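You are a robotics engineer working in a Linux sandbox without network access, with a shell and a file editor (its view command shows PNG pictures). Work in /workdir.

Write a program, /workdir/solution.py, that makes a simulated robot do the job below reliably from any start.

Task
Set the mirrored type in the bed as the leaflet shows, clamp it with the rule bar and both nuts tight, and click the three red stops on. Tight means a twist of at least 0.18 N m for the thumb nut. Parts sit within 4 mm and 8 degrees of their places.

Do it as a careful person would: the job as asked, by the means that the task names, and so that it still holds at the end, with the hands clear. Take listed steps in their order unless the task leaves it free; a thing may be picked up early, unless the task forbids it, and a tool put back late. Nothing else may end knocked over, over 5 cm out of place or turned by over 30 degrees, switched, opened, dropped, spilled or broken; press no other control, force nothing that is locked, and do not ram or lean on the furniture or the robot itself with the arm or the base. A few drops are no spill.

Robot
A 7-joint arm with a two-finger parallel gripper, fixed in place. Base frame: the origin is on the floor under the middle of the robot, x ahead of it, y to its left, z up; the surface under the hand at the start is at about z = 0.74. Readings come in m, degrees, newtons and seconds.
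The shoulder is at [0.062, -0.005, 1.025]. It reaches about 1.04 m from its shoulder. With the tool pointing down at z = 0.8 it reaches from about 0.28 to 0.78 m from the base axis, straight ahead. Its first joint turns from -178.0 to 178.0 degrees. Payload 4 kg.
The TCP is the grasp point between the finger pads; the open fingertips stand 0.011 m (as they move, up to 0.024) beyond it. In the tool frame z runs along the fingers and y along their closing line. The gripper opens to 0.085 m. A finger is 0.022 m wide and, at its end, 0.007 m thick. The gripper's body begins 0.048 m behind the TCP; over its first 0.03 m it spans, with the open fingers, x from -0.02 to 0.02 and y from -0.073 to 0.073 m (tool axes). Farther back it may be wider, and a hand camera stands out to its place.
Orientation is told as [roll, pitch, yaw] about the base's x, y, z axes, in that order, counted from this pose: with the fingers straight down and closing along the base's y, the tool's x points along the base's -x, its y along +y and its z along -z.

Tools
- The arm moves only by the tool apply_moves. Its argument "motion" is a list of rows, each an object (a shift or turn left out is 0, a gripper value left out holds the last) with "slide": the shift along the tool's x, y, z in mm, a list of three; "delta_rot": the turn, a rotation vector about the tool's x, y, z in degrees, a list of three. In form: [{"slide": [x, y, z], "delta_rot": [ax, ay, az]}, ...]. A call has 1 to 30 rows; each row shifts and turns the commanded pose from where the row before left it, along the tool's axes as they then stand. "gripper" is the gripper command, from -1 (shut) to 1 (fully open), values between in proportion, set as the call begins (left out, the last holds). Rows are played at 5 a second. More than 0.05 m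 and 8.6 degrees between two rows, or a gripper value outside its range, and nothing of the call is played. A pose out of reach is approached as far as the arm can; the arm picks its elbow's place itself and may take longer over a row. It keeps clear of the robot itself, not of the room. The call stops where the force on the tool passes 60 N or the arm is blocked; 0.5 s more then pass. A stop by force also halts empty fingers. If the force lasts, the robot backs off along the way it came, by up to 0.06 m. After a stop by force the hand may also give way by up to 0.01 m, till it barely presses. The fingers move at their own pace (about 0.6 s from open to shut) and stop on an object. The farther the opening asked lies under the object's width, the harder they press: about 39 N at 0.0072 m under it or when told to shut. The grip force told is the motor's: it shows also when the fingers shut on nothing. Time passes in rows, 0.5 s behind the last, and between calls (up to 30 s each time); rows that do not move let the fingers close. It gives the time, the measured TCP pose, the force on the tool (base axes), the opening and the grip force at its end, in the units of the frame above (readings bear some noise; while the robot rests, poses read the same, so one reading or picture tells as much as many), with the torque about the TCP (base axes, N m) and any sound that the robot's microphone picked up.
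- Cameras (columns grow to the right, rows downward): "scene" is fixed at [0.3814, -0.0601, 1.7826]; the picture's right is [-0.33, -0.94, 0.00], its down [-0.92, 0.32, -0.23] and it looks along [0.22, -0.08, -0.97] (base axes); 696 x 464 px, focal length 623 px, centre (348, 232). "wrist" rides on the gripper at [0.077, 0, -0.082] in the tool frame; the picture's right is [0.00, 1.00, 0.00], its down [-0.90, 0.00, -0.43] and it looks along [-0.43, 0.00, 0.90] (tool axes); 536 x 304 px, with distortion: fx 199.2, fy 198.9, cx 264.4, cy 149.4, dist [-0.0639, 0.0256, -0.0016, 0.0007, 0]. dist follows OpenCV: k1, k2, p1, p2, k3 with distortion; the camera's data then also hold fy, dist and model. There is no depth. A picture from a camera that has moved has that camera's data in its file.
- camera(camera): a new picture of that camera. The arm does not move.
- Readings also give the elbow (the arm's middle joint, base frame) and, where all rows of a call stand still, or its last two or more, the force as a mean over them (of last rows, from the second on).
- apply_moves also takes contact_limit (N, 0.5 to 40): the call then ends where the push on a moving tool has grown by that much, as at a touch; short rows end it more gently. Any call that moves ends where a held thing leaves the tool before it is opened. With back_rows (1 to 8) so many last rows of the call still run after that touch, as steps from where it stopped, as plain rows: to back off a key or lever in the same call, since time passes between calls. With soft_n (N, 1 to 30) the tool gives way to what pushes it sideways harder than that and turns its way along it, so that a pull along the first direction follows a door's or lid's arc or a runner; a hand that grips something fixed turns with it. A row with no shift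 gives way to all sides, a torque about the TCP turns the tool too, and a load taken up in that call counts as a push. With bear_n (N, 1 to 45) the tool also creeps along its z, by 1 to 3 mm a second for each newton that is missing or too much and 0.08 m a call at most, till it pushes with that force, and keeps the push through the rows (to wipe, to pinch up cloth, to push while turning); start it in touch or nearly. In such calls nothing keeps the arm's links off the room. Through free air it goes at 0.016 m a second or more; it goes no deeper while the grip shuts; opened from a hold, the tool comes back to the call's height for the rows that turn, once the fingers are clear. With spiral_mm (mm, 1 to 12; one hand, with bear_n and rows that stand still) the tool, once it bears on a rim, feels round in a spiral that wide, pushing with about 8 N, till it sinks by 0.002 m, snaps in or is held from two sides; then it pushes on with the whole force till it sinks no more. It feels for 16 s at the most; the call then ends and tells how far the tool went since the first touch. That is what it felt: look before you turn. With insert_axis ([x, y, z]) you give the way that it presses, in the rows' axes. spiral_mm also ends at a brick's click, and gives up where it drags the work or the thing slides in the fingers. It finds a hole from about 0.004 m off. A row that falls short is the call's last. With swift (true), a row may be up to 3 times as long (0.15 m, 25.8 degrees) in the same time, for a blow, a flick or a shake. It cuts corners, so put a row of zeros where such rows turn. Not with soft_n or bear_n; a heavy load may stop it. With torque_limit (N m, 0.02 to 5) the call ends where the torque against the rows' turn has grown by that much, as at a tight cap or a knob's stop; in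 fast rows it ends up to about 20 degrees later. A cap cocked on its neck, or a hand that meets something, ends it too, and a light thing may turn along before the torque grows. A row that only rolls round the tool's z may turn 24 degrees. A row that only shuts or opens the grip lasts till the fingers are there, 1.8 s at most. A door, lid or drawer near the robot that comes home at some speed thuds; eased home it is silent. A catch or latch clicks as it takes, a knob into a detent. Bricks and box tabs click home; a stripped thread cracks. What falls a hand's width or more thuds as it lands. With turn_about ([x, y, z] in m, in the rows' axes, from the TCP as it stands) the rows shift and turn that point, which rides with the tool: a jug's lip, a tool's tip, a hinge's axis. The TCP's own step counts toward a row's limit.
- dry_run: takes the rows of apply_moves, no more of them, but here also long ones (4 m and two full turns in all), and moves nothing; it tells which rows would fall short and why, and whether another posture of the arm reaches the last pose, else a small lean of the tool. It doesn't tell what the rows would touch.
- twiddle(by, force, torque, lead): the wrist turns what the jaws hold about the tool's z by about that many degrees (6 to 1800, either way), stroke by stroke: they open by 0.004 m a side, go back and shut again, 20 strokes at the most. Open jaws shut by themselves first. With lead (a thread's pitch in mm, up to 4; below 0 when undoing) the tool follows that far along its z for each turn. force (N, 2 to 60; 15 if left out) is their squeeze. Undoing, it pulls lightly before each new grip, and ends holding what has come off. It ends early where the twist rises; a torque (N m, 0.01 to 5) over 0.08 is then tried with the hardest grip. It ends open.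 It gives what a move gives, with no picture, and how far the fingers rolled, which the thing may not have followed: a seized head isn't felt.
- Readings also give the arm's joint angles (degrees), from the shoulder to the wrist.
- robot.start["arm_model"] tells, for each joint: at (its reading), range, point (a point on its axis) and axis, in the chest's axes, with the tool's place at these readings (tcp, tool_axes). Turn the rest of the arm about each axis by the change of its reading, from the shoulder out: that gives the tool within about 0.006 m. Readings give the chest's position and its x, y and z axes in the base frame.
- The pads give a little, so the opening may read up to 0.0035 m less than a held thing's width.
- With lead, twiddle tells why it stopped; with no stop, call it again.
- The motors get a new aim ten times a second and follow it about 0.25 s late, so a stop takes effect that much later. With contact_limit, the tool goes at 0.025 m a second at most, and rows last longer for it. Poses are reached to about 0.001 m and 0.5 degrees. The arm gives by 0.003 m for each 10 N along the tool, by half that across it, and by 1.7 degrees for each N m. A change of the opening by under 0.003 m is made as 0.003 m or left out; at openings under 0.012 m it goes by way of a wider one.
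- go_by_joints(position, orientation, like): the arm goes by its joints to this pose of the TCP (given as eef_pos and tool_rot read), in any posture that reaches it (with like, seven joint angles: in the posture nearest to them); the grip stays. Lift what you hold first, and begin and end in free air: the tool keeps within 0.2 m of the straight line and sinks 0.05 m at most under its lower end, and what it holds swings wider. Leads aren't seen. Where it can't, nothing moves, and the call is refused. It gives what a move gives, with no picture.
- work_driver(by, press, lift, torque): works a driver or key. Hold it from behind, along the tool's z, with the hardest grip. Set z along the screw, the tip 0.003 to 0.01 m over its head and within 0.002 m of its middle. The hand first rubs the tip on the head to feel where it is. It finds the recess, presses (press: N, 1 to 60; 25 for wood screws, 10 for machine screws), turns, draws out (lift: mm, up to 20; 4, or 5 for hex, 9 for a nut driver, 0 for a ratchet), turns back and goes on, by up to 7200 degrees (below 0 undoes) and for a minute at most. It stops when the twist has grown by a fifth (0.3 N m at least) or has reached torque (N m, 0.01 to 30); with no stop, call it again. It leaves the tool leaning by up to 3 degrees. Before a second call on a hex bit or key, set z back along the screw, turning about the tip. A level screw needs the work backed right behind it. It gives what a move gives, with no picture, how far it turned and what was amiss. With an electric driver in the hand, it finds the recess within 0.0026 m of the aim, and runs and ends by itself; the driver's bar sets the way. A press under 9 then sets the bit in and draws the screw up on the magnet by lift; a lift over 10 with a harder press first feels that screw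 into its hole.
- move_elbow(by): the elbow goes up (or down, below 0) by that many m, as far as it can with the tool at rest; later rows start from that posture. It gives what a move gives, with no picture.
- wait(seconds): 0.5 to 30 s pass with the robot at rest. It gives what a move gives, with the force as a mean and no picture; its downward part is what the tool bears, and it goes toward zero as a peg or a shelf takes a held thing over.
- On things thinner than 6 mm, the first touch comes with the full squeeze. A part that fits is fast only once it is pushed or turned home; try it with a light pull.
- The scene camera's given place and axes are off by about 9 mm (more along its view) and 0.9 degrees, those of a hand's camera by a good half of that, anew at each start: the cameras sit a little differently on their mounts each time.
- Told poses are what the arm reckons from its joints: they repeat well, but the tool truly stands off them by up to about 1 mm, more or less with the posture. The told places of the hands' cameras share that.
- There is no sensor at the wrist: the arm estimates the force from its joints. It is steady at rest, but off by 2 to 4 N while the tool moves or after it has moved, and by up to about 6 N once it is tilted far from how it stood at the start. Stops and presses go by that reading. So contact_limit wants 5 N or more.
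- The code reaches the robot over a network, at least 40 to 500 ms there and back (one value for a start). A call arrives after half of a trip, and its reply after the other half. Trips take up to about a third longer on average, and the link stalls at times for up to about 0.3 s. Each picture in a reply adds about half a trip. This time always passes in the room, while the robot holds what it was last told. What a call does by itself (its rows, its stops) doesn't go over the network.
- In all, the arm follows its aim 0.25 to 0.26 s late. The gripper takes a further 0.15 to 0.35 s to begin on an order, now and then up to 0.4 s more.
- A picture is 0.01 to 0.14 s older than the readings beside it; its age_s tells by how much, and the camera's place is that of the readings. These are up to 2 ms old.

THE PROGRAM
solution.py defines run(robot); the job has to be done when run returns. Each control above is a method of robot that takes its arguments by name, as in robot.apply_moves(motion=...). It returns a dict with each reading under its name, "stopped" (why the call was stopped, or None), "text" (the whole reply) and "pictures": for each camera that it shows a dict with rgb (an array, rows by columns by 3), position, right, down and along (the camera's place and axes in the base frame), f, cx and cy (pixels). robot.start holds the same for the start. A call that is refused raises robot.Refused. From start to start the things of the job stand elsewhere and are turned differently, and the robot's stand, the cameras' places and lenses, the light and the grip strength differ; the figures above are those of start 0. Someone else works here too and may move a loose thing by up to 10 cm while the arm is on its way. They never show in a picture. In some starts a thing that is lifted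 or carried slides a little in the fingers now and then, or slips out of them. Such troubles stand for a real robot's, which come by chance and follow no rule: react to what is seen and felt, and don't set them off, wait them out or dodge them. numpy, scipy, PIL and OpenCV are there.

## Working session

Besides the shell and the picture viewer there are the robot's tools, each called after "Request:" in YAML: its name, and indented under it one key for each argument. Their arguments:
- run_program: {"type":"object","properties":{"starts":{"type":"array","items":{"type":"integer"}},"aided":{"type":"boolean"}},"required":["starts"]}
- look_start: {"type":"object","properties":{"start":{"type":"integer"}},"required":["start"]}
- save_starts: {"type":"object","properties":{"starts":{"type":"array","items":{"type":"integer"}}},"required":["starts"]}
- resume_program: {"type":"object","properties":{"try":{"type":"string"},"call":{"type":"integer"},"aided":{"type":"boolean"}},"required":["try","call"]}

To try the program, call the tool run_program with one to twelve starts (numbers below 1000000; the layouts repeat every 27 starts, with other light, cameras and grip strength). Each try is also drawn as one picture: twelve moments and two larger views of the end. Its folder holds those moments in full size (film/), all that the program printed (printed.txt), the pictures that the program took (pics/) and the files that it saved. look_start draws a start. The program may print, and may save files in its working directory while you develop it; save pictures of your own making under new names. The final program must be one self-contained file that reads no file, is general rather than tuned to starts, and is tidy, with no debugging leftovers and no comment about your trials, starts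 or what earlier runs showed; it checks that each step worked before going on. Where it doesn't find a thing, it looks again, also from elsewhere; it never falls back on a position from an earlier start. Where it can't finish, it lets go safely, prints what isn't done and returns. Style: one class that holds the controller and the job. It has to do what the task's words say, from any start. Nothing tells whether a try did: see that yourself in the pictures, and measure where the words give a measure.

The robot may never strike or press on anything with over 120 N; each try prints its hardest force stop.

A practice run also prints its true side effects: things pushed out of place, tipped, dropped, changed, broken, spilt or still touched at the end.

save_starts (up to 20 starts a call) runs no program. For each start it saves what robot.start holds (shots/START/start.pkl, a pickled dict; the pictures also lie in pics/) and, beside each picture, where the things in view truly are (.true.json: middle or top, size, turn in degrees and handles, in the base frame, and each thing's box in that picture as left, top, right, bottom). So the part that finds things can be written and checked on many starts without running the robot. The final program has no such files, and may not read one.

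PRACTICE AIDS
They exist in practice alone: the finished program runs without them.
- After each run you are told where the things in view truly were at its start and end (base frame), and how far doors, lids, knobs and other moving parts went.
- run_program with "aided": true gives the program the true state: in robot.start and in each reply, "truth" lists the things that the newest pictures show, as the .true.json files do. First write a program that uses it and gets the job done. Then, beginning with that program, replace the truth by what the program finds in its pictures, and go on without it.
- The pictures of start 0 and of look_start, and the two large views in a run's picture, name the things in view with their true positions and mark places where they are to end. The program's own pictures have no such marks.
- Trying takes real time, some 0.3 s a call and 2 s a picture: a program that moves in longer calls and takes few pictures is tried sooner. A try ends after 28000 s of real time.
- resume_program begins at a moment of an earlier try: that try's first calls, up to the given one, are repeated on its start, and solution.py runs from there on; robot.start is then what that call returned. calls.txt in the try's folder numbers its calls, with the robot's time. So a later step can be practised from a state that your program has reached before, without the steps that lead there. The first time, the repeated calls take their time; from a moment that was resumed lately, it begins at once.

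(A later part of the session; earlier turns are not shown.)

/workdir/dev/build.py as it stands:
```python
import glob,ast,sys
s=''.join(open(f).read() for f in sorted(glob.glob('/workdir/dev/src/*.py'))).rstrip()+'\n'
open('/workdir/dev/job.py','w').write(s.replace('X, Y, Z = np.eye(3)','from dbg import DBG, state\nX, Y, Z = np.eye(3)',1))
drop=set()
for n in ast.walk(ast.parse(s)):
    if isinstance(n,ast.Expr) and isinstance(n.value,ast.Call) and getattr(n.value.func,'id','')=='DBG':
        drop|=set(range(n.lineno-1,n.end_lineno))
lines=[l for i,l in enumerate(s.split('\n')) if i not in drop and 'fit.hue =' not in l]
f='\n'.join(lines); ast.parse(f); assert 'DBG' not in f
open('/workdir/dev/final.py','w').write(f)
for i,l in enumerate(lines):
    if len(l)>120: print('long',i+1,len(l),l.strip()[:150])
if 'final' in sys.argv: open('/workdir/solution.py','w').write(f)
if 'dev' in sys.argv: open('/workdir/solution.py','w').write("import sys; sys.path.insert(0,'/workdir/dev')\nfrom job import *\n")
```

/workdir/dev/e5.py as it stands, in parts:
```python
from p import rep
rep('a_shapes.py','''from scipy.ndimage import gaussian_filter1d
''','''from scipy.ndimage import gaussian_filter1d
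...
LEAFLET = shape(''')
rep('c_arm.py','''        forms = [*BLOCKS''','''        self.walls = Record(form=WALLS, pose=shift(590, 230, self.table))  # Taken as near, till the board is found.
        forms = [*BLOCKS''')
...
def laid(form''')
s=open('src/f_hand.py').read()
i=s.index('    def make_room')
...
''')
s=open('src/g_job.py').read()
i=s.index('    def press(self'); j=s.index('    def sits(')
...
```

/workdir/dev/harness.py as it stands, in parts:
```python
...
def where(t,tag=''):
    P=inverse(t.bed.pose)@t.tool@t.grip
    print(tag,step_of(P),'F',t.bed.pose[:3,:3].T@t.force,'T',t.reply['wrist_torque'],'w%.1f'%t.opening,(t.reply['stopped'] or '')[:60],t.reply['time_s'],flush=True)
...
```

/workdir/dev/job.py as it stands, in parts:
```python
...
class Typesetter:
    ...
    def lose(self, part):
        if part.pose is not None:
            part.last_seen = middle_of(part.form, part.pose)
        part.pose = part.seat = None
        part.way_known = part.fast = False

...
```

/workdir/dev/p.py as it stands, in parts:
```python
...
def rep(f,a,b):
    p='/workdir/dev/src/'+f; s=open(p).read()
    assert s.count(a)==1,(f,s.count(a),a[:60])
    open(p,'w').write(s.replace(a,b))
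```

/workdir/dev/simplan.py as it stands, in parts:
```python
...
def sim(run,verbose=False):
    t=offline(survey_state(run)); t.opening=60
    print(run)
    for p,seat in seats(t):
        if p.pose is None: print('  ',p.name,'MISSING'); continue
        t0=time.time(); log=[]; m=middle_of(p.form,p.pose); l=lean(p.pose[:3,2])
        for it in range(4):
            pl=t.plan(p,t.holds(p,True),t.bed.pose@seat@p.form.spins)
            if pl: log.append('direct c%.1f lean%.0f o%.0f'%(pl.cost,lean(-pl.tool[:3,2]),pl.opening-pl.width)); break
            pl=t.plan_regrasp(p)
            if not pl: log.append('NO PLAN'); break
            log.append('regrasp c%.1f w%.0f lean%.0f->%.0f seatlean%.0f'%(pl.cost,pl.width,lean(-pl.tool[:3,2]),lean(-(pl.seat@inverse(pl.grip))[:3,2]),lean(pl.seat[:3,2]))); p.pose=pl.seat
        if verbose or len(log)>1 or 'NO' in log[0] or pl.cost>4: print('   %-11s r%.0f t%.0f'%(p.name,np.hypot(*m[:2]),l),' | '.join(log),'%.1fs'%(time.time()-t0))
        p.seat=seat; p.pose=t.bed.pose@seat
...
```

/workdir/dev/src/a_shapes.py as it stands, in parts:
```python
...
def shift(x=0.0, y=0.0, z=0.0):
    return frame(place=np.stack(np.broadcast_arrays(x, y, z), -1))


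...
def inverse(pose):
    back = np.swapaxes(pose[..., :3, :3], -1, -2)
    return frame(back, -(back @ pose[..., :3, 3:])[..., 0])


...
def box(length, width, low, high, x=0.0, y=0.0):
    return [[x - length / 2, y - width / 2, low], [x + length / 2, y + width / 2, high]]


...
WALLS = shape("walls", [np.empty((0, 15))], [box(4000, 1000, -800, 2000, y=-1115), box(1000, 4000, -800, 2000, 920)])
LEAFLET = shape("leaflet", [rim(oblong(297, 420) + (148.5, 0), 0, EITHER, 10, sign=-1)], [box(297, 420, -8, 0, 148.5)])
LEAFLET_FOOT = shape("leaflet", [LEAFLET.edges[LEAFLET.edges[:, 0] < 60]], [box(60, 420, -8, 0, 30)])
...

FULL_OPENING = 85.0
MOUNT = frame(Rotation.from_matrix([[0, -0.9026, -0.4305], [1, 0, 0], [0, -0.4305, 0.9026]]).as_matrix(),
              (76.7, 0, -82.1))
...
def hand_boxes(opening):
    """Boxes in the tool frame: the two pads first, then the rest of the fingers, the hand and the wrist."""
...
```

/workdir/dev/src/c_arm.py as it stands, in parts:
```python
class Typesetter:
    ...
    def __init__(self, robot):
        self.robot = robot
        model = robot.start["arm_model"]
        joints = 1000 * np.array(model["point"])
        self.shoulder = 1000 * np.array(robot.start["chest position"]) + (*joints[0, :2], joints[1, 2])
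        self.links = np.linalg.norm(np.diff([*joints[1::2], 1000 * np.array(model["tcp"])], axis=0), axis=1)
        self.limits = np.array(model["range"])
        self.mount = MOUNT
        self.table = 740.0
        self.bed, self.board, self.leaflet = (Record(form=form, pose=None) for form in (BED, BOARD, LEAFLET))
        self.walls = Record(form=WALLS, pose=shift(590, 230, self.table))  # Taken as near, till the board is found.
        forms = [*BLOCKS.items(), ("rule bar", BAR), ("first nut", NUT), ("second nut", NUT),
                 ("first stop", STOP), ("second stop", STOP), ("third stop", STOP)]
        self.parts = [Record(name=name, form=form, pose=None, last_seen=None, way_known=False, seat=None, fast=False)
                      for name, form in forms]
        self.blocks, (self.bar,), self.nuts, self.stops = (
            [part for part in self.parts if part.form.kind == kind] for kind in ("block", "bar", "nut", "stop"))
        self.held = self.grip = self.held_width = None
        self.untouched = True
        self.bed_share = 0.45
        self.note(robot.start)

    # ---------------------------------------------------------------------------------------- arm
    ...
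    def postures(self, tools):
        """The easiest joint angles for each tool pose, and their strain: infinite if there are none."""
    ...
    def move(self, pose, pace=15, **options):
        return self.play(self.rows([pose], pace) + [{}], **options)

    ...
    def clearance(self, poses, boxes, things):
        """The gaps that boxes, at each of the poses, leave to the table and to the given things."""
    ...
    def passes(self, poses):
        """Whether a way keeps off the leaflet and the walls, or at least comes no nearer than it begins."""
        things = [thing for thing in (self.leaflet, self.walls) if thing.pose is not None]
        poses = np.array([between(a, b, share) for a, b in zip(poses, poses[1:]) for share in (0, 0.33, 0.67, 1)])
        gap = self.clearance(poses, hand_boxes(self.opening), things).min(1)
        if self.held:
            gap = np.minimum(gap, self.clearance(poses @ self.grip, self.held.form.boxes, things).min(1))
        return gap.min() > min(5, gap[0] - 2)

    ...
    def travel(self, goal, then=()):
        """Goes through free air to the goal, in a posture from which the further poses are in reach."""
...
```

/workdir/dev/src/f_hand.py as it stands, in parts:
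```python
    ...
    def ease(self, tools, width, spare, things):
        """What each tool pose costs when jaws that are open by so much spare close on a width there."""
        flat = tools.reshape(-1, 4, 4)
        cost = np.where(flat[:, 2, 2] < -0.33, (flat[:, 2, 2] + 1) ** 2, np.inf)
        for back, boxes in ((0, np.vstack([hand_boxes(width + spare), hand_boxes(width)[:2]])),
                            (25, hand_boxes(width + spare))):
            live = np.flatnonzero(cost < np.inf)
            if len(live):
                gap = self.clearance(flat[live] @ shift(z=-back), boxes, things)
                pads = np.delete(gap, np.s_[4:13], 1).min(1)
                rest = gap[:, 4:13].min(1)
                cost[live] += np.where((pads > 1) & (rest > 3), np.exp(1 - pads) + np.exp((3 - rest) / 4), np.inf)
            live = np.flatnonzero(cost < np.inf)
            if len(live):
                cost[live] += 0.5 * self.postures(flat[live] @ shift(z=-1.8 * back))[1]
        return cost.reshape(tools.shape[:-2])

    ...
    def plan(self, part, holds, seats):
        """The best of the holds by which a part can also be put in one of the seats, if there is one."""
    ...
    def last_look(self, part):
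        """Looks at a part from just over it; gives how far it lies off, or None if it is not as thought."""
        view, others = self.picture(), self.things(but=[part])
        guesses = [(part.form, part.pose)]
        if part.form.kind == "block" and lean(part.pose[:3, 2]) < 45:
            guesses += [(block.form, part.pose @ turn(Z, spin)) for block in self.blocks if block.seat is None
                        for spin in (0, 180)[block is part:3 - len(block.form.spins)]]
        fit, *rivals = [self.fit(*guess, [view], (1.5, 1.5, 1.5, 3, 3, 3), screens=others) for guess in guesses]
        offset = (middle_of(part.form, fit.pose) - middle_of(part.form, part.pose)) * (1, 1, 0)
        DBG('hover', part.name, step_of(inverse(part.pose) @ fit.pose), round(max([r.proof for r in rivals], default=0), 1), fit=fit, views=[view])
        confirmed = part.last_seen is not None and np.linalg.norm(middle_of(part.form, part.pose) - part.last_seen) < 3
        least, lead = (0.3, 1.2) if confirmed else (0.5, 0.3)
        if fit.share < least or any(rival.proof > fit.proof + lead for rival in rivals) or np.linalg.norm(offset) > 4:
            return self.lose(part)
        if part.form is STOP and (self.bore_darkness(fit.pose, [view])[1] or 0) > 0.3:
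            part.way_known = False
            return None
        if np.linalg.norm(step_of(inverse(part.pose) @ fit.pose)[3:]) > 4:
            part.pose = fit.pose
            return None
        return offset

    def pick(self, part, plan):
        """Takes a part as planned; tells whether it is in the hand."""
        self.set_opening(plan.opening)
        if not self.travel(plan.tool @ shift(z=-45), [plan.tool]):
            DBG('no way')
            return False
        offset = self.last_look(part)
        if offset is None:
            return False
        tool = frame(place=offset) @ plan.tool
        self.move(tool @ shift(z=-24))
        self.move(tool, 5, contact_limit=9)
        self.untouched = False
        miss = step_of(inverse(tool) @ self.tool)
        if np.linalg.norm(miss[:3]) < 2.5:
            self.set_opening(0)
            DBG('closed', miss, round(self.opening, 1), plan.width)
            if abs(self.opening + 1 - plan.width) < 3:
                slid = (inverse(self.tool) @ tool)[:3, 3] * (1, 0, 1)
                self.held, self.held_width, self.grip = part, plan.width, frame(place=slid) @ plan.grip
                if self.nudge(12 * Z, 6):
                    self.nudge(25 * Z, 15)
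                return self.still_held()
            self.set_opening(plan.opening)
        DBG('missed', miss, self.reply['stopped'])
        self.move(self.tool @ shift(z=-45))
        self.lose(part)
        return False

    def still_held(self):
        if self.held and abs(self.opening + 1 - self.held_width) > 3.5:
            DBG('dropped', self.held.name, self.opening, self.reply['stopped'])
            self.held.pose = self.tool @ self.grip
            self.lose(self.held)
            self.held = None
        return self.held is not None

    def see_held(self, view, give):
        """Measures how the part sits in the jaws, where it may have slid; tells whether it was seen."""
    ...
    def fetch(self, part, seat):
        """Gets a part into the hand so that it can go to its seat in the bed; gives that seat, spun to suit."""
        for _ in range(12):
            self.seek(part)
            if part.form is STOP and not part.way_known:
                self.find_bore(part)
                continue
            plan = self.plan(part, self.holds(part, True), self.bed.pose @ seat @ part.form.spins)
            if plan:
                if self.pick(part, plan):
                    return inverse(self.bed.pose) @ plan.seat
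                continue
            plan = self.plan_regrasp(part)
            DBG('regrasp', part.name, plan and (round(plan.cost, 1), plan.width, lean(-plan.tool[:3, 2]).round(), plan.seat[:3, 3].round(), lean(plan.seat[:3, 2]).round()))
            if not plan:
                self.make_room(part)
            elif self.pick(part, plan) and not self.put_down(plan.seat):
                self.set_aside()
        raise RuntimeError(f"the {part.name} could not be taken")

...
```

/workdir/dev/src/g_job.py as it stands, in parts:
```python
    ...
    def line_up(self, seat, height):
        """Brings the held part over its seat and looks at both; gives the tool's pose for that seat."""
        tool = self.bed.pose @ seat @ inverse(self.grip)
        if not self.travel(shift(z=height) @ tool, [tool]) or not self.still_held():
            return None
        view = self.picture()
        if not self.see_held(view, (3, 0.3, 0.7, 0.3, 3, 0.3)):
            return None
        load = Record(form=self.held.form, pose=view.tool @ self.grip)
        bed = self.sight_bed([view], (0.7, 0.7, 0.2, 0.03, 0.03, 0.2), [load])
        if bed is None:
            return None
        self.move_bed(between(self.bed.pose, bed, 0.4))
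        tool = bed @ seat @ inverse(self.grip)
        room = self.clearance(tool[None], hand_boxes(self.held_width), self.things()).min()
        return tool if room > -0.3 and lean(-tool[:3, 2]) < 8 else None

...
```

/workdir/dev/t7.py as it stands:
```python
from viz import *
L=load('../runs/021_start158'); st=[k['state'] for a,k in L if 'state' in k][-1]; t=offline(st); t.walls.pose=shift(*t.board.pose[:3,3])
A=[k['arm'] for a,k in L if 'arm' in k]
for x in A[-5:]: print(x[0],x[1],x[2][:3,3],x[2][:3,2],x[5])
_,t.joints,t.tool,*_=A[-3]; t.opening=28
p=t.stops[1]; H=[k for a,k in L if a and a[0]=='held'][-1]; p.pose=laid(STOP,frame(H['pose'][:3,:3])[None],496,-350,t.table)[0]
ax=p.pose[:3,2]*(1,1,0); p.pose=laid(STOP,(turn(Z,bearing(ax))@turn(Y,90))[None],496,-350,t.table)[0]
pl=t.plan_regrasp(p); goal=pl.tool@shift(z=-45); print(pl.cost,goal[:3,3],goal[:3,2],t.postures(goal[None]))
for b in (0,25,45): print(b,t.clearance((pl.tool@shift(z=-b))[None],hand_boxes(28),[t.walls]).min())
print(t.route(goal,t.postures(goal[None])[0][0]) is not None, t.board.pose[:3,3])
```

```bash
cd /workdir/dev; cat > e6.py <<'E'
from p import rep
s=open('src/f_hand.py').read()
i=s.index('        for back, boxes in ((0, np.vstack'); j=s.index('        return cost.reshape')
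rep('f_hand.py',s[i:j],'''        for failed in self.failed_poses:
            cost += 3 * (abs(flat - failed) < (0.4, 0.4, 0.4, 40)).all((1, 2))
        for back, weight in ((0, 1), (22, 1), (HOVER, 0)):
            live = np.flatnonzero(cost < np.inf)
            if len(live):
                boxes = np.vstack([hand_boxes(width + spare), hand_boxes(width if back == 0 else width + spare)[:2]])
                gap = self.clearance(flat[live] @ shift(z=-back), boxes, things)
                pads, rest = np.delete(gap, np.s_[4:13], 1).min(1), gap[:, 4:13].min(1)
                tight = np.exp(1 - np.maximum(pads, 1)) + np.exp((3 - np.maximum(rest, 3)) / 4)
                cost[live] += np.where((pads > 1) & (rest > 3), weight * tight, np.inf)
        for back in (0, HOVER):
            live = np.flatnonzero(cost < np.inf)
            if len(live):
                cost[live] += 0.5 * self.postures(flat[live] @ shift(z=-back))[1]
''')
rep('f_hand.py','''        if not self.travel(plan.tool @ shift(z=-45), [plan.tool]):
            DBG('no way')
''','''        if not self.travel(plan.tool @ shift(z=-HOVER), [plan.tool]):
            DBG('no way')
            self.failed_poses.append(plan.tool)
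''')
rep('f_hand.py','''        self.move(self.tool @ shift(z=-45))
''','''        self.failed_poses.append(plan.tool)
        self.move(self.tool @ shift(z=-HOVER))
''')
rep('f_hand.py','''                    self.lose(part)
        return not self.still_held()
''','''                    self.lose(part)
        if self.still_held():
            self.failed_poses.append(seat @ inverse(self.grip))
        return not self.held
''')
rep('f_hand.py','''for _ in range(12):''','''for _ in range(20):''')
rep('a_shapes.py','''FULL_OPENING = 85.0
''','''FULL_OPENING, HOVER = 85.0, 45.0
''')
rep('a_shapes.py','''[box(297, 420, -8, 0, 148.5)])''','''[box(303, 426, -8, 3, 148.5)])''')
rep('c_arm.py','''min(5, gap[0] - 2)''','''min(2, gap[0] - 2)''')
rep('c_arm.py','''        self.bed_share = 0.45
''','''        self.bed_share = 0.45
        self.failed_poses = []
''')
rep('g_job.py','''self.see_held(view, (3, 0.3, 0.7, 0.3, 3, 0.3))''','''self.see_held(view, (2, 0.3, 0.7, 0.3, 1.7, 0.3))''')
E
python e6.py; python build.py dev; python t7.py | tail -5; sed -i 's/t=offline(survey_state(run)); t.opening=60/t=offline(survey_state(run)); t.opening=60; t.walls.pose=shift(*t.board.pose[:3,3])/' simplan.py; cat cmp.py | head -12; python simplan.py 020_start108 020_start130 020_start128 2>&1 | cut -c1-200
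```

```text
0.9241885561127624 [ 496.   -350.    811.83] [-0.  0. -1.] (array([[-38.75,  47.1 ,   0.  ,  80.02,   0.  ,  52.87,  99.63]]), array([0.03]))
0 3.4896737761123404
25 28.48967377611234
45 48.48967377611234
True [691.39  25.17 748.64]
import sys
from viz import *
from tr import truth
import json
def survey_state(run):
    L=load('/workdir/runs/'+run)
    return [k for a,k in L if a and a[0]=='survey'][-1]['state']
if __name__=='__main__':
  for run in sys.argv[1:]:
    s=int(run.split('start')[1])%27
    t=offline(survey_state(run)); T=truth(s)
    print(run)
020_start108
   G           r798 t91 regrasp c3.1 w42 lean29->30 seatlean90 | regrasp c3.1 w32 lean30->60 seatlean0 | direct c1.5 lean0 o14 1.5s
   star        r801 t1 regrasp c0.9 w32 lean16->15 seatlean0 | direct c0.9 lean0 o14 1.0s
   L           r760 t20 regrasp c2.1 w19 lean10->30 seatlean0 | direct c1.6 lean0 o14 1.0s
   first stop  r563 t86 regrasp c3.3 w14 lean56->30 seatlean0 | direct c1.5 lean0 o14 2.3s
   second stop r616 t94 regrasp c3.8 w14 lean34->60 seatlean0 | direct c1.5 lean0 o14 2.1s
   third stop  r699 t88 regrasp c4.2 w14 lean28->60 seatlean0 | direct c1.5 lean0 o14 2.3s
020_start130
   N           r804 t19 regrasp c2.5 w26 lean30->30 seatlean0 | direct c1.3 lean0 o14 1.7s
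   H           r772 t1 regrasp c1.6 w32 lean14->15 seatlean0 | direct c1.4 lean0 o14 1.7s
   T           r575 t91 regrasp c3.0 w32 lean61->30 seatlean0 | direct c1.4 lean0 o14 0.7s
   star        r903 t1 regrasp c1.7 w32 lean31->30 seatlean0 | direct c0.8 lean0 o14 0.8s
   W           r881 t1 regrasp c2.3 w34 lean31->30 seatlean0 | direct c1.6 lean0 o14 0.8s
   L           r758 t91 regrasp c2.5 w32 lean14->15 seatlean90 | regrasp c2.9 w32 lean30->60 seatlean0 | direct c1.6 lean0 o14 1.2s
   first stop  r492 t92 regrasp c3.7 w14 lean32->60 seatlean0 | direct c1.5 lean0 o14 2.2s
   second stop r667 t88 regrasp c1.0 w14 lean2->0 seatlean90 | regrasp c3.6 w14 lean30->60 seatlean0 | direct c1.4 lean0 o14 5.9s
   third stop  r516 t89 regrasp c3.7 w14 lean59->30 seatlean0 | direct c1.5 lean0 o14 2.3s
020_start128
   N           r759 t15 regrasp c1.7 w32 lean18->15 seatlean0 | direct c1.3 lean0 o14 1.7s
   star        r787 t0 regrasp c1.5 w32 lean15->15 seatlean0 | direct c0.9 lean0 o14 1.1s
   first stop  r748 t91 regrasp c3.9 w14 lean31->60 seatlean0 | direct c1.4 lean0 o14 2.2s
   second stop r683 t91 regrasp c3.8 w14 lean31->60 seatlean0 | direct c1.5 lean0 o14 2.3s
   third stop  r670 t91 regrasp c1.7 w20 lean1->15 seatlean90 | regrasp c4.3 w14 lean30->60 seatlean0 | direct c1.5 lean0 o14 6.6s
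```

Request:
run_program:
  starts: [132,133,134,169,184,185,141,138,152,144,147,149]

```text
start 132: the program ran to its end; ended at 1776 s after 887 calls; force stops 0; side effects: none; picture: runs/022_start132/film.png
truly, at the start (base frame, m): type bed middle [0.553, -0.075, 0.764], turned -90.0 degrees; letter n block middle [0.596, 0.145, 0.761], turned -90.0 degrees; letter i block middle [0.5, 0.159, 0.761], turned 138.0 degrees; letter g block middle [0.638, -0.274, 0.761], turned -25.0 degrees; letter h block middle [0.675, 0.191, 0.761], turned 147.0 degrees; letter t block middle [0.668, 0.077, 0.761], turned -130.0 degrees; star block middle [0.744, 0.123, 0.757], turned 99.0 degrees; letter o block middle [0.513, 0.09, 0.761], turned -90.0 degrees; letter w block middle [0.557, 0.259, 0.758], turned -24.0 degrees; letter l block middle [0.491, 0.222, 0.761], turned 89.0 degrees; moon block middle [0.691, 0.267, 0.751], turned -55.0 degrees; brass rule bar middle [0.712, -0.217, 0.762], turned -79.0 degrees; thumb nut middle [0.452, -0.329, 0.751], turned 49.0 degrees; thumb nut middle [0.581, -0.384, 0.754], turned 36.0 degrees; lay stop middle [0.651, -0.364, 0.756], turned 101.0 degrees; lay stop middle [0.53, -0.312, 0.756], turned -142.0 degrees
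truly, at the end (base frame, m): type bed middle [0.554, -0.076, 0.764], turned -90.0 degrees; letter n block middle [0.589, -0.119, 0.768], turned 90.0 degrees; letter i block middle [0.589, -0.1, 0.768], turned -90.0 degrees; letter g block middle [0.59, -0.081, 0.768], turned -90.0 degrees; letter h block middle [0.59, -0.057, 0.768], turned 90.0 degrees; letter t block middle [0.59, -0.033, 0.769], turned -90.0 degrees; star block middle [0.518, -0.124, 0.768], turned -90.0 degrees; letter o block middle [0.517, -0.102, 0.768], turned -90.0 degrees; letter w block middle [0.518, -0.072, 0.768], turned -90.0 degrees; letter l block middle [0.518, -0.045, 0.769], turned -90.0 degrees; moon block middle [0.518, -0.029, 0.769], turned -90.0 degrees; brass rule bar middle [0.554, -0.076, 0.771], turned 90.0 degrees; thumb nut middle [0.554, 0.016, 0.773], turned 136.0 degrees; thumb nut middle [0.553, -0.168, 0.773], turned 35.0 degrees; lay stop middle [0.609, 0.002, 0.772], turned -141.0 degrees; lay stop middle [0.481, -0.112, 0.772], turned -87.0 degrees
The type is set and clamped, and the stops are on.

start 133: the program ran to its end; ended at 1516 s after 758 calls; force stops 0; side effects: pressed on wallx- with the arm or base; picture: runs/022_start133/film.png
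truly, at the start (base frame, m): type bed middle [0.484, 0.2, 0.764], turned 16.0 degrees; letter n block middle [0.504, 0.56, 0.756], turned 85.0 degrees; letter i block middle [0.59, 0.472, 0.761], turned -93.0 degrees; letter g block middle [0.605, -0.123, 0.752], turned 164.0 degrees; letter h block middle [0.678, 0.445, 0.761], turned -90.0 degrees; letter t block middle [0.568, 0.562, 0.757], turned 145.0 degrees; star block middle [0.766, 0.15, 0.752], turned 169.0 degrees; letter o block middle [0.593, 0.423, 0.761], turned 47.0 degrees; letter w block middle [0.738, 0.565, 0.752], turned 141.0 degrees; letter l block middle [0.529, 0.449, 0.761], turned 76.0 degrees; moon block middle [0.471, 0.412, 0.761], turned -124.0 degrees; brass rule bar middle [0.675, 0.148, 0.764], turned 98.0 degrees; thumb nut middle [0.546, -0.086, 0.754], turned -120.0 degrees; thumb nut middle [0.642, -0.055, 0.754], turned -141.0 degrees; lay stop middle [0.467, -0.065, 0.756], turned 137.0 degrees; lay stop middle [0.46, -0.003, 0.756], turned 86.0 degrees
truly, at the end (base frame, m): type bed middle [0.485, 0.201, 0.764], turned 16.0 degrees; letter n block middle [0.517, 0.247, 0.768], turned -165.0 degrees; letter i block middle [0.498, 0.242, 0.768], turned -165.0 degrees; letter g block middle [0.481, 0.236, 0.768], turned 15.0 degrees; letter h block middle [0.457, 0.23, 0.769], turned 16.0 degrees; letter t block middle [0.434, 0.224, 0.769], turned 16.0 degrees; star block middle [0.541, 0.179, 0.768], turned 15.0 degrees; letter o block middle [0.52, 0.173, 0.768], turned 15.0 degrees; letter w block middle [0.491, 0.165, 0.768], turned 16.0 degrees; letter l block middle [0.465, 0.158, 0.769], turned 15.0 degrees; moon block middle [0.449, 0.153, 0.769], turned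 15.0 degrees; brass rule bar middle [0.485, 0.201, 0.771], turned 15.0 degrees; thumb nut middle [0.574, 0.225, 0.773], turned 142.0 degrees; thumb nut middle [0.397, 0.176, 0.773], turned -142.0 degrees; lay stop middle [0.395, 0.233, 0.772], turned 39.0 degrees; lay stop middle [0.539, 0.141, 0.772], turned -160.0 degrees
The type is set and clamped, and the stops are on.

start 134: the program ran to its end; ended at 1765 s after 864 calls; force stops 0; side effects: none; picture: runs/022_start134/film.png
truly, at the start (base frame, m): type bed middle [0.603, 0.075, 0.764], turned -90.0 degrees; letter n block middle [0.612, 0.421, 0.752], turned -99.0 degrees; letter i block middle [0.536, 0.358, 0.761], turned 37.0 degrees; letter g block middle [0.62, -0.082, 0.761], turned -44.0 degrees; letter h block middle [0.728, 0.295, 0.761], turned -90.0 degrees; letter t block middle [0.79, 0.411, 0.757], turned 161.0 degrees; star block middle [0.728, 0.178, 0.761], turned -2.0 degrees; letter o block middle [0.668, 0.286, 0.761], turned 25.0 degrees; letter w block middle [0.728, 0.355, 0.761], turned -90.0 degrees; letter l block middle [0.656, 0.224, 0.761], turned 128.0 degrees; moon block middle [0.683, 0.421, 0.752], turned -104.0 degrees; brass rule bar middle [0.8, 0.076, 0.749], turned -90.0 degrees; thumb nut middle [0.698, -0.1, 0.754], turned -97.0 degrees; thumb nut middle [0.661, -0.207, 0.754], turned 118.0 degrees; lay stop middle [0.725, -0.258, 0.747], turned -22.0 degrees; lay stop middle [0.712, -0.226, 0.756], turned -117.0 degrees
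truly, at the end (base frame, m): type bed middle [0.604, 0.075, 0.764], turned -90.0 degrees; letter n block middle [0.64, 0.031, 0.768], turned 90.0 degrees; letter i block middle [0.64, 0.051, 0.768], turned 90.0 degrees; letter g block middle [0.64, 0.069, 0.768], turned -90.0 degrees; letter h block middle [0.64, 0.094, 0.768], turned 90.0 degrees; letter t block middle [0.64, 0.117, 0.769], turned -90.0 degrees; star block middle [0.568, 0.027, 0.768], turned -90.0 degrees; letter o block middle [0.568, 0.048, 0.768], turned -90.0 degrees; letter w block middle [0.568, 0.079, 0.768], turned -90.0 degrees; letter l block middle [0.568, 0.105, 0.769], turned -90.0 degrees; moon block middle [0.568, 0.122, 0.769], turned -90.0 degrees; brass rule bar middle [0.605, 0.074, 0.771], turned -90.0 degrees; thumb nut middle [0.604, 0.167, 0.773], turned -15.0 degrees; thumb nut middle [0.604, -0.017, 0.773], turned 16.0 degrees; lay stop middle [0.532, 0.039, 0.772], turned -128.0 degrees; lay stop middle [0.532, 0.111, 0.772], turned 53.0 degrees
The type is set and clamped, and the stops are on.

start 169: the program ran to its end; ended at 2037 s after 731 calls; force stops 0; side effects: none; picture: runs/022_start169/film.png
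truly, at the start (base frame, m): type bed middle [0.56, 0.031, 0.764], turned 168.0 degrees; letter n block middle [0.708, 0.242, 0.761], turned -65.0 degrees; letter i block middle [0.59, 0.341, 0.761], turned 44.0 degrees; letter g block middle [0.673, -0.25, 0.761], turned -167.0 degrees; letter h block middle [0.544, 0.285, 0.761], turned -98.0 degrees; letter t block middle [0.699, 0.182, 0.761], turned 101.0 degrees; star block middle [0.822, -0.05, 0.752], turned -76.0 degrees; letter o block middle [0.637, 0.193, 0.761], turned 19.0 degrees; letter w block middle [0.755, 0.321, 0.761], turned 56.0 degrees; letter l block middle [0.542, 0.181, 0.761], turned -178.0 degrees; moon block middle [0.548, 0.353, 0.758], turned 0.0 degrees; brass rule bar middle [0.751, 0.025, 0.766], turned -90.0 degrees; thumb nut middle [0.565, -0.131, 0.754], turned 7.0 degrees; thumb nut middle [0.609, -0.118, 0.754], turned -47.0 degrees; lay stop middle [0.497, -0.237, 0.747], turned 162.0 degrees; lay stop middle [0.592, -0.195, 0.756], turned 147.0 degrees
truly, at the end (base frame, m): type bed middle [0.56, 0.032, 0.764], turned 167.0 degrees; letter n block middle [0.51, 0.007, 0.768], turned -13.0 degrees; letter i block middle [0.529, 0.002, 0.768], turned -13.0 degrees; letter g block middle [0.547, -0.002, 0.768], turned 167.0 degrees; letter h block middle [0.571, -0.007, 0.769], turned 167.0 degrees; letter t block middle [0.594, -0.013, 0.769], turned 167.0 degrees; star block middle [0.521, 0.077, 0.768], turned 167.0 degrees; letter o block middle [0.542, 0.072, 0.768], turned -13.0 degrees; letter w block middle [0.572, 0.066, 0.768], turned 167.0 degrees; letter l block middle [0.598, 0.06, 0.769], turned 167.0 degrees; moon block middle [0.614, 0.056, 0.769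], turned 167.0 degrees; brass rule bar middle [0.56, 0.031, 0.771], turned -13.0 degrees; thumb nut middle [0.649, 0.011, 0.773], turned -23.0 degrees; thumb nut middle [0.47, 0.053, 0.773], turned 155.0 degrees; lay stop middle [0.611, 0.094, 0.772], turned -112.0 degrees; lay stop middle [0.541, 0.11, 0.772], turned 159.0 degrees
Not done: first nut not fast

start 184: the program ran to its end; ended at 1927 s after 845 calls; force stops 0; side effects: none; picture: runs/022_start184/film.png
truly, at the start (base frame, m): type bed middle [0.553, 0.225, 0.764], turned -90.0 degrees; letter n block middle [0.574, 0.564, 0.757], turned 124.0 degrees; letter i block middle [0.452, 0.44, 0.759], turned 91.0 degrees; letter g block middle [0.614, 0.074, 0.761], turned 101.0 degrees; letter h block middle [0.65, 0.417, 0.761], turned -143.0 degrees; letter t block middle [0.431, 0.381, 0.751], turned -9.0 degrees; star block middle [0.786, 0.445, 0.752], turned 57.0 degrees; letter o block middle [0.502, 0.498, 0.761], turned -151.0 degrees; letter w block middle [0.713, 0.517, 0.761], turned 129.0 degrees; letter l block middle [0.495, 0.574, 0.749], turned -36.0 degrees; moon block middle [0.59, 0.449, 0.761], turned -48.0 degrees; brass rule bar middle [0.701, 0.225, 0.766], turned -90.0 degrees; thumb nut middle [0.556, -0.01, 0.754], turned -94.0 degrees; thumb nut middle [0.537, -0.085, 0.754], turned 157.0 degrees; lay stop middle [0.668, -0.019, 0.756], turned -119.0 degrees; lay stop middle [0.488, -0.065, 0.756], turned 133.0 degrees
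truly, at the end (base frame, m): type bed middle [0.553, 0.225, 0.764], turned -90.0 degrees; letter n block middle [0.59, 0.182, 0.768], turned -90.0 degrees; letter i block middle [0.589, 0.202, 0.768], turned 90.0 degrees; letter g block middle [0.59, 0.22, 0.768], turned -90.0 degrees; letter h block middle [0.59, 0.245, 0.768], turned 90.0 degrees; letter t block middle [0.59, 0.268, 0.769], turned -90.0 degrees; star block middle [0.518, 0.177, 0.768], turned -90.0 degrees; letter o block middle [0.518, 0.199, 0.768], turned 90.0 degrees; letter w block middle [0.518, 0.229, 0.768], turned -90.0 degrees; letter l block middle [0.518, 0.256, 0.769], turned -90.0 degrees; moon block middle [0.517, 0.272, 0.769], turned -90.0 degrees; brass rule bar middle [0.554, 0.226, 0.771], turned 90.0 degrees; thumb nut middle [0.554, 0.317, 0.773], turned 4.0 degrees; thumb nut middle [0.553, 0.133, 0.773], turned 131.0 degrees; lay stop middle [0.482, 0.261, 0.772], turned -112.0 degrees; lay stop middle [0.609, 0.303, 0.772], turned 94.0 degrees
The type is set and clamped, and the stops are on.

start 185: the program ran to its end; ended at 1756 s after 772 calls; force stops 0; side effects: none; picture: runs/022_start185/film.png
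truly, at the start (base frame, m): type bed middle [0.57, -0.028, 0.764], turned -86.0 degrees; letter n block middle [0.679, 0.255, 0.761], turned 161.0 degrees; letter i block middle [0.717, 0.326, 0.761], turned -11.0 degrees; letter g block middle [0.561, -0.231, 0.761], turned 16.0 degrees; letter h block middle [0.551, 0.219, 0.759], turned -94.0 degrees; letter t block middle [0.676, 0.182, 0.761], turned -147.0 degrees; star block middle [0.897, 0.009, 0.752], turned 0.0 degrees; letter o block middle [0.666, 0.361, 0.757], turned -110.0 degrees; letter w block middle [0.717, 0.064, 0.761], turned 89.0 degrees; letter l block middle [0.598, 0.175, 0.761], turned 106.0 degrees; moon block middle [0.808, 0.247, 0.761], turned -36.0 degrees; brass rule bar middle [0.807, 0.037, 0.766], turned 110.0 degrees; thumb nut middle [0.756, -0.186, 0.754], turned -85.0 degrees; thumb nut middle [0.651, -0.186, 0.754], turned -6.0 degrees; lay stop middle [0.694, 0.013, 0.756], turned 164.0 degrees; lay stop middle [0.669, -0.229, 0.756], turned -141.0 degrees
truly, at the end (base frame, m): type bed middle [0.57, -0.028, 0.764], turned -86.0 degrees; letter n block middle [0.609, -0.068, 0.768], turned 94.0 degrees; letter i block middle [0.608, -0.049, 0.768], turned -86.0 degrees; letter g block middle [0.606, -0.031, 0.768], turned -86.0 degrees; letter h block middle [0.605, -0.006, 0.768], turned -86.0 degrees; letter t block middle [0.603, 0.017, 0.768], turned -86.0 degrees; star block middle [0.538, -0.078, 0.768], turned -86.0 degrees; letter o block middle [0.537, -0.057, 0.768], turned 94.0 degrees; letter w block middle [0.535, -0.026, 0.768], turned -86.0 degrees; letter l block middle [0.532, 0.0, 0.768], turned -86.0 degrees; moon block middle [0.531, 0.017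, 0.769], turned -86.0 degrees; brass rule bar middle [0.571, -0.028, 0.771], turned 94.0 degrees; thumb nut middle [0.564, 0.064, 0.773], turned -96.0 degrees; thumb nut middle [0.577, -0.12, 0.773], turned -180.0 degrees; lay stop middle [0.62, 0.054, 0.772], turned -153.0 degrees; lay stop middle [0.501, -0.069, 0.772], turned -7.0 degrees
The type is set and clamped, and the stops are on.

start 141: the program ran to its end; ended at 1580 s after 750 calls; force stops 0; side effects: none; picture: runs/022_start141/film.png
truly, at the start (base frame, m): type bed middle [0.461, 0.027, 0.764], turned -114.0 degrees; letter n block middle [0.699, 0.374, 0.752], turned 97.0 degrees; letter i block middle [0.463, 0.28, 0.761], turned 2.0 degrees; letter g block middle [0.477, -0.197, 0.761], turned -90.0 degrees; letter h block middle [0.647, 0.254, 0.761], turned 1.0 degrees; letter t block middle [0.572, 0.283, 0.761], turned 142.0 degrees; star block middle [0.725, 0.234, 0.761], turned -117.0 degrees; letter o block middle [0.524, 0.37, 0.752], turned 176.0 degrees; letter w block middle [0.588, 0.216, 0.761], turned 40.0 degrees; letter l block middle [0.591, 0.368, 0.749], turned 55.0 degrees; moon block middle [0.524, 0.222, 0.761], turned 119.0 degrees; brass rule bar middle [0.768, 0.052, 0.749], turned -100.0 degrees; thumb nut middle [0.606, -0.302, 0.751], turned -46.0 degrees; thumb nut middle [0.597, -0.22, 0.754], turned -128.0 degrees; lay stop middle [0.46, -0.15, 0.756], turned 108.0 degrees; lay stop middle [0.659, -0.168, 0.756], turned -172.0 degrees
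truly, at the end (base frame, m): type bed middle [0.461, 0.026, 0.764], turned -115.0 degrees; letter n block middle [0.476, -0.028, 0.768], turned -115.0 degrees; letter i block middle [0.484, -0.011, 0.768], turned 65.0 degrees; letter g block middle [0.491, 0.006, 0.768], turned -115.0 degrees; letter h block middle [0.502, 0.028, 0.769], turned 65.0 degrees; letter t block middle [0.512, 0.05, 0.769], turned -115.0 degrees; star block middle [0.408, -0.003, 0.768], turned -115.0 degrees; letter o block middle [0.417, 0.017, 0.768], turned -115.0 degrees; letter w block middle [0.43, 0.045, 0.768], turned -115.0 degrees; letter l block middle [0.442, 0.069, 0.769], turned -115.0 degrees; moon block middle [0.449, 0.084, 0.769], turned -115.0 degrees; brass rule bar middle [0.462, 0.026, 0.771], turned 65.0 degrees; thumb nut middle [0.422, -0.058, 0.773], turned -97.0 degrees; thumb nut middle [0.5, 0.109, 0.773], turned -83.0 degrees; lay stop middle [0.544, 0.073, 0.772], turned 5.0 degrees; lay stop middle [0.411, 0.089, 0.772], turned -45.0 degrees
The type is set and clamped, and the stops are on.

start 138: the program ran to its end; ended at 1453 s after 754 calls; force stops 0; side effects: none; picture: runs/022_start138/film.png
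truly, at the start (base frame, m): type bed middle [0.484, 0.119, 0.764], turned 8.0 degrees; letter n block middle [0.58, 0.286, 0.761], turned -142.0 degrees; letter i block middle [0.701, 0.374, 0.761], turned 2.0 degrees; letter g block middle [0.497, -0.078, 0.761], turned -180.0 degrees; letter h block middle [0.735, 0.478, 0.752], turned 178.0 degrees; letter t block middle [0.663, 0.384, 0.761], turned 160.0 degrees; star block middle [0.762, 0.213, 0.752], turned -125.0 degrees; letter o block middle [0.468, 0.298, 0.761], turned 110.0 degrees; letter w block middle [0.622, 0.467, 0.756], turned 58.0 degrees; letter l block middle [0.654, 0.322, 0.761], turned -159.0 degrees; moon block middle [0.493, 0.438, 0.761], turned -49.0 degrees; brass rule bar middle [0.732, 0.062, 0.762], turned -99.0 degrees; thumb nut middle [0.518, -0.127, 0.754], turned -102.0 degrees; thumb nut middle [0.65, -0.148, 0.754], turned -19.0 degrees; lay stop middle [0.632, 0.215, 0.756], turned -132.0 degrees; lay stop middle [0.651, -0.022, 0.756], turned 147.0 degrees
truly, at the end (base frame, m): type bed middle [0.484, 0.119, 0.764], turned 8.0 degrees; letter n block middle [0.522, 0.161, 0.768], turned -172.0 degrees; letter i block middle [0.503, 0.158, 0.768], turned 8.0 degrees; letter g block middle [0.484, 0.156, 0.768], turned 8.0 degrees; letter h block middle [0.46, 0.152, 0.768], turned 8.0 degrees; letter t block middle [0.437, 0.148, 0.769], turned 8.0 degrees; star block middle [0.537, 0.09, 0.768], turned 8.0 degrees; letter o block middle [0.516, 0.088, 0.768], turned 8.0 degrees; letter w block middle [0.486, 0.083, 0.768], turned 8.0 degrees; letter l block middle [0.459, 0.08, 0.769], turned 8.0 degrees; moon block middle [0.443, 0.077, 0.769], turned 8.0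 degrees; brass rule bar middle [0.484, 0.12, 0.771], turned 8.0 degrees; thumb nut middle [0.575, 0.132, 0.773], turned 164.0 degrees; thumb nut middle [0.393, 0.106, 0.773], turned 105.0 degrees; lay stop middle [0.53, 0.053, 0.772], turned 33.0 degrees; lay stop middle [0.399, 0.162, 0.772], turned -40.0 degrees
The type is set and clamped, and the stops are on.

start 152: the program ran to its end; ended at 1408 s after 691 calls; force stops 0; side effects: none; picture: runs/022_start152/film.png
truly, at the start (base frame, m): type bed middle [0.459, 0.124, 0.764], turned -39.0 degrees; letter n block middle [0.745, 0.371, 0.756], turned -9.0 degrees; letter i block middle [0.555, 0.468, 0.752], turned 106.0 degrees; letter g block middle [0.673, -0.189, 0.761], turned 159.0 degrees; letter h block middle [0.647, 0.223, 0.761], turned -171.0 degrees; letter t block middle [0.61, 0.357, 0.761], turned -37.0 degrees; star block middle [0.762, 0.283, 0.752], turned 70.0 degrees; letter o block middle [0.677, 0.349, 0.761], turned -2.0 degrees; letter w block middle [0.714, 0.458, 0.757], turned 173.0 degrees; letter l block middle [0.644, 0.274, 0.761], turned 97.0 degrees; moon block middle [0.529, 0.313, 0.761], turned 104.0 degrees; brass rule bar middle [0.719, 0.06, 0.766], turned -80.0 degrees; thumb nut middle [0.581, -0.072, 0.754], turned 152.0 degrees; thumb nut middle [0.586, -0.211, 0.745], turned 26.0 degrees; lay stop middle [0.563, -0.128, 0.756], turned -156.0 degrees; lay stop middle [0.502, -0.17, 0.756], turned -101.0 degrees
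truly, at the end (base frame, m): type bed middle [0.46, 0.123, 0.764], turned -40.0 degrees; letter n block middle [0.516, 0.123, 0.768], turned 140.0 degrees; letter i block middle [0.501, 0.136, 0.768], turned 140.0 degrees; letter g block middle [0.487, 0.148, 0.768], turned -40.0 degrees; letter h block middle [0.468, 0.163, 0.768], turned 140.0 degrees; letter t block middle [0.449, 0.178, 0.768], turned -40.0 degrees; star block middle [0.474, 0.065, 0.768], turned -40.0 degrees; letter o block middle [0.457, 0.079, 0.768], turned -40.0 degrees; letter w block middle [0.434, 0.098, 0.768], turned -40.0 degrees; letter l block middle [0.413, 0.115, 0.768], turned -40.0 degrees; moon block middle [0.4, 0.126, 0.768], turned -39.0 degrees; brass rule bar middle [0.46, 0.124, 0.771], turned 140.0 degrees; thumb nut middle [0.389, 0.182, 0.773], turned 140.0 degrees; thumb nut middle [0.531, 0.065, 0.773], turned 102.0 degrees; lay stop middle [0.386, 0.091, 0.772], turned -141.0 degrees; lay stop middle [0.435, 0.216, 0.772], turned -72.0 degrees
The type is set and clamped, and the stops are on.

start 144: the program ran to its end; ended at 1935 s after 894 calls; force stops 0; side effects: none; picture: runs/022_start144/film.png
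truly, at the start (base frame, m): type bed middle [0.508, 0.159, 0.764], turned -172.0 degrees; letter n block middle [0.595, 0.52, 0.752], turned -180.0 degrees; letter i block middle [0.513, 0.45, 0.761], turned -90.0 degrees; letter g block middle [0.647, -0.06, 0.761], turned 147.0 degrees; letter h block middle [0.647, 0.396, 0.761], turned -150.0 degrees; letter t block middle [0.596, 0.34, 0.761], turned 90.0 degrees; star block middle [0.679, 0.055, 0.761], turned -132.0 degrees; letter o block middle [0.45, 0.343, 0.758], turned 149.0 degrees; letter w block middle [0.671, 0.512, 0.757], turned -168.0 degrees; letter l block middle [0.578, 0.434, 0.761], turned 106.0 degrees; moon block middle [0.43, 0.425, 0.747], turned 166.0 degrees; brass rule bar middle [0.741, -0.002, 0.754], turned 88.0 degrees; thumb nut middle [0.565, -0.052, 0.754], turned 145.0 degrees; thumb nut middle [0.47, -0.085, 0.754], turned -27.0 degrees; lay stop middle [0.472, 0.013, 0.756], turned -168.0 degrees; lay stop middle [0.552, 0.001, 0.756], turned 142.0 degrees
truly, at the end (base frame, m): type bed middle [0.508, 0.159, 0.764], turned -172.0 degrees; letter n block middle [0.47, 0.117, 0.768], turned 8.0 degrees; letter i block middle [0.489, 0.12, 0.768], turned -172.0 degrees; letter g block middle [0.508, 0.123, 0.768], turned -172.0 degrees; letter h block middle [0.532, 0.126, 0.769], turned -172.0 degrees; letter t block middle [0.555, 0.129, 0.769], turned -172.0 degrees; star block middle [0.456, 0.187, 0.768], turned -172.0 degrees; letter o block middle [0.477, 0.19, 0.768], turned 8.0 degrees; letter w block middle [0.507, 0.194, 0.768], turned -172.0 degrees; letter l block middle [0.533, 0.198, 0.769], turned -172.0 degrees; moon block middle [0.55, 0.2, 0.769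], turned -172.0 degrees; brass rule bar middle [0.508, 0.158, 0.771], turned 8.0 degrees; thumb nut middle [0.599, 0.171, 0.773], turned 128.0 degrees; thumb nut middle [0.417, 0.146, 0.773], turned -52.0 degrees; lay stop middle [0.534, 0.235, 0.772], turned 164.0 degrees; lay stop middle [0.462, 0.225, 0.772], turned -70.0 degrees
The type is set and clamped, and the stops are on.

start 147: the program ran to its end; ended at 1756 s after 809 calls; force stops 0; side effects: none; picture: runs/022_start147/film.png
truly, at the start (base frame, m): type bed middle [0.553, 0.125, 0.764], turned -90.0 degrees; letter n block middle [0.516, 0.365, 0.761], turned -20.0 degrees; letter i block middle [0.716, 0.475, 0.752], turned 167.0 degrees; letter g block middle [0.604, -0.04, 0.761], turned 161.0 degrees; letter h block middle [0.547, 0.47, 0.752], turned 84.0 degrees; letter t block middle [0.617, 0.47, 0.752], turned 94.0 degrees; star block middle [0.767, 0.103, 0.752], turned 75.0 degrees; letter o block middle [0.634, 0.339, 0.761], turned -52.0 degrees; letter w block middle [0.699, 0.359, 0.761], turned -16.0 degrees; letter l block middle [0.641, 0.409, 0.761], turned 170.0 degrees; moon block middle [0.459, 0.386, 0.761], turned -156.0 degrees; brass rule bar middle [0.701, 0.125, 0.766], turned -90.0 degrees; thumb nut middle [0.542, -0.025, 0.754], turned -68.0 degrees; thumb nut middle [0.452, -0.029, 0.752], turned -82.0 degrees; lay stop middle [0.664, -0.057, 0.756], turned 83.0 degrees; lay stop middle [0.534, -0.13, 0.756], turned 176.0 degrees
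truly, at the end (base frame, m): type bed middle [0.554, 0.125, 0.764], turned -90.0 degrees; letter n block middle [0.59, 0.082, 0.768], turned -90.0 degrees; letter i block middle [0.59, 0.101, 0.768], turned 90.0 degrees; letter g block middle [0.59, 0.12, 0.768], turned -90.0 degrees; letter h block middle [0.59, 0.144, 0.769], turned -90.0 degrees; letter t block middle [0.59, 0.168, 0.769], turned -90.0 degrees; star block middle [0.518, 0.077, 0.768], turned -90.0 degrees; letter o block middle [0.518, 0.099, 0.768], turned -90.0 degrees; letter w block middle [0.519, 0.129, 0.769], turned -90.0 degrees; letter l block middle [0.519, 0.156, 0.769], turned -90.0 degrees; moon block middle [0.518, 0.173, 0.769], turned -90.0 degrees; brass rule bar middle [0.555, 0.125, 0.771], turned 90.0 degrees; thumb nut middle [0.555, 0.217, 0.773], turned 61.0 degrees; thumb nut middle [0.554, 0.033, 0.773], turned 159.0 degrees; lay stop middle [0.482, 0.09, 0.772], turned -114.0 degrees; lay stop middle [0.482, 0.162, 0.772], turned -126.0 degrees
The type is set and clamped, and the stops are on.

start 149: the program ran to its end; ended at 1778 s after 800 calls; force stops 0; side effects: none; picture: runs/022_start149/film.png
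truly, at the start (base frame, m): type bed middle [0.492, 0.134, 0.764], turned 178.0 degrees; letter n block middle [0.594, 0.459, 0.761], turned 149.0 degrees; letter i block middle [0.586, 0.523, 0.752], turned -159.0 degrees; letter g block middle [0.667, -0.169, 0.755], turned -132.0 degrees; letter h block middle [0.547, 0.381, 0.761], turned -34.0 degrees; letter t block middle [0.48, 0.4, 0.761], turned -23.0 degrees; star block middle [0.782, 0.349, 0.752], turned 159.0 degrees; letter o block middle [0.525, 0.271, 0.761], turned 96.0 degrees; letter w block middle [0.687, 0.484, 0.761], turned 7.0 degrees; letter l block middle [0.642, 0.332, 0.761], turned 15.0 degrees; moon block middle [0.506, 0.521, 0.747], turned 100.0 degrees; brass rule bar middle [0.747, -0.002, 0.755], turned 75.0 degrees; thumb nut middle [0.546, -0.041, 0.754], turned -168.0 degrees; thumb nut middle [0.549, -0.155, 0.75], turned -103.0 degrees; lay stop middle [0.553, -0.081, 0.756], turned 95.0 degrees; lay stop middle [0.615, -0.172, 0.747], turned 163.0 degrees
truly, at the end (base frame, m): type bed middle [0.492, 0.135, 0.764], turned 177.0 degrees; letter n block middle [0.447, 0.101, 0.768], turned -3.0 degrees; letter i block middle [0.467, 0.1, 0.768], turned -3.0 degrees; letter g block middle [0.485, 0.099, 0.768], turned 177.0 degrees; letter h block middle [0.51, 0.098, 0.769], turned -3.0 degrees; letter t block middle [0.533, 0.097, 0.769], turned 177.0 degrees; star block middle [0.446, 0.173, 0.768], turned 177.0 degrees; letter o block middle [0.467, 0.172, 0.768], turned -3.0 degrees; letter w block middle [0.498, 0.17, 0.768], turned 177.0 degrees; letter l block middle [0.524, 0.169, 0.769], turned 177.0 degrees; moon block middle [0.541, 0.168, 0.769], turned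 177.0 degrees; brass rule bar middle [0.493, 0.134, 0.771], turned 177.0 degrees; thumb nut middle [0.584, 0.13, 0.773], turned -65.0 degrees; thumb nut middle [0.4, 0.14, 0.773], turned -89.0 degrees; lay stop middle [0.567, 0.076, 0.772], turned 155.0 degrees; lay stop middle [0.46, 0.209, 0.772], turned 151.0 degrees
The type is set and clamped, and the stops are on.
```

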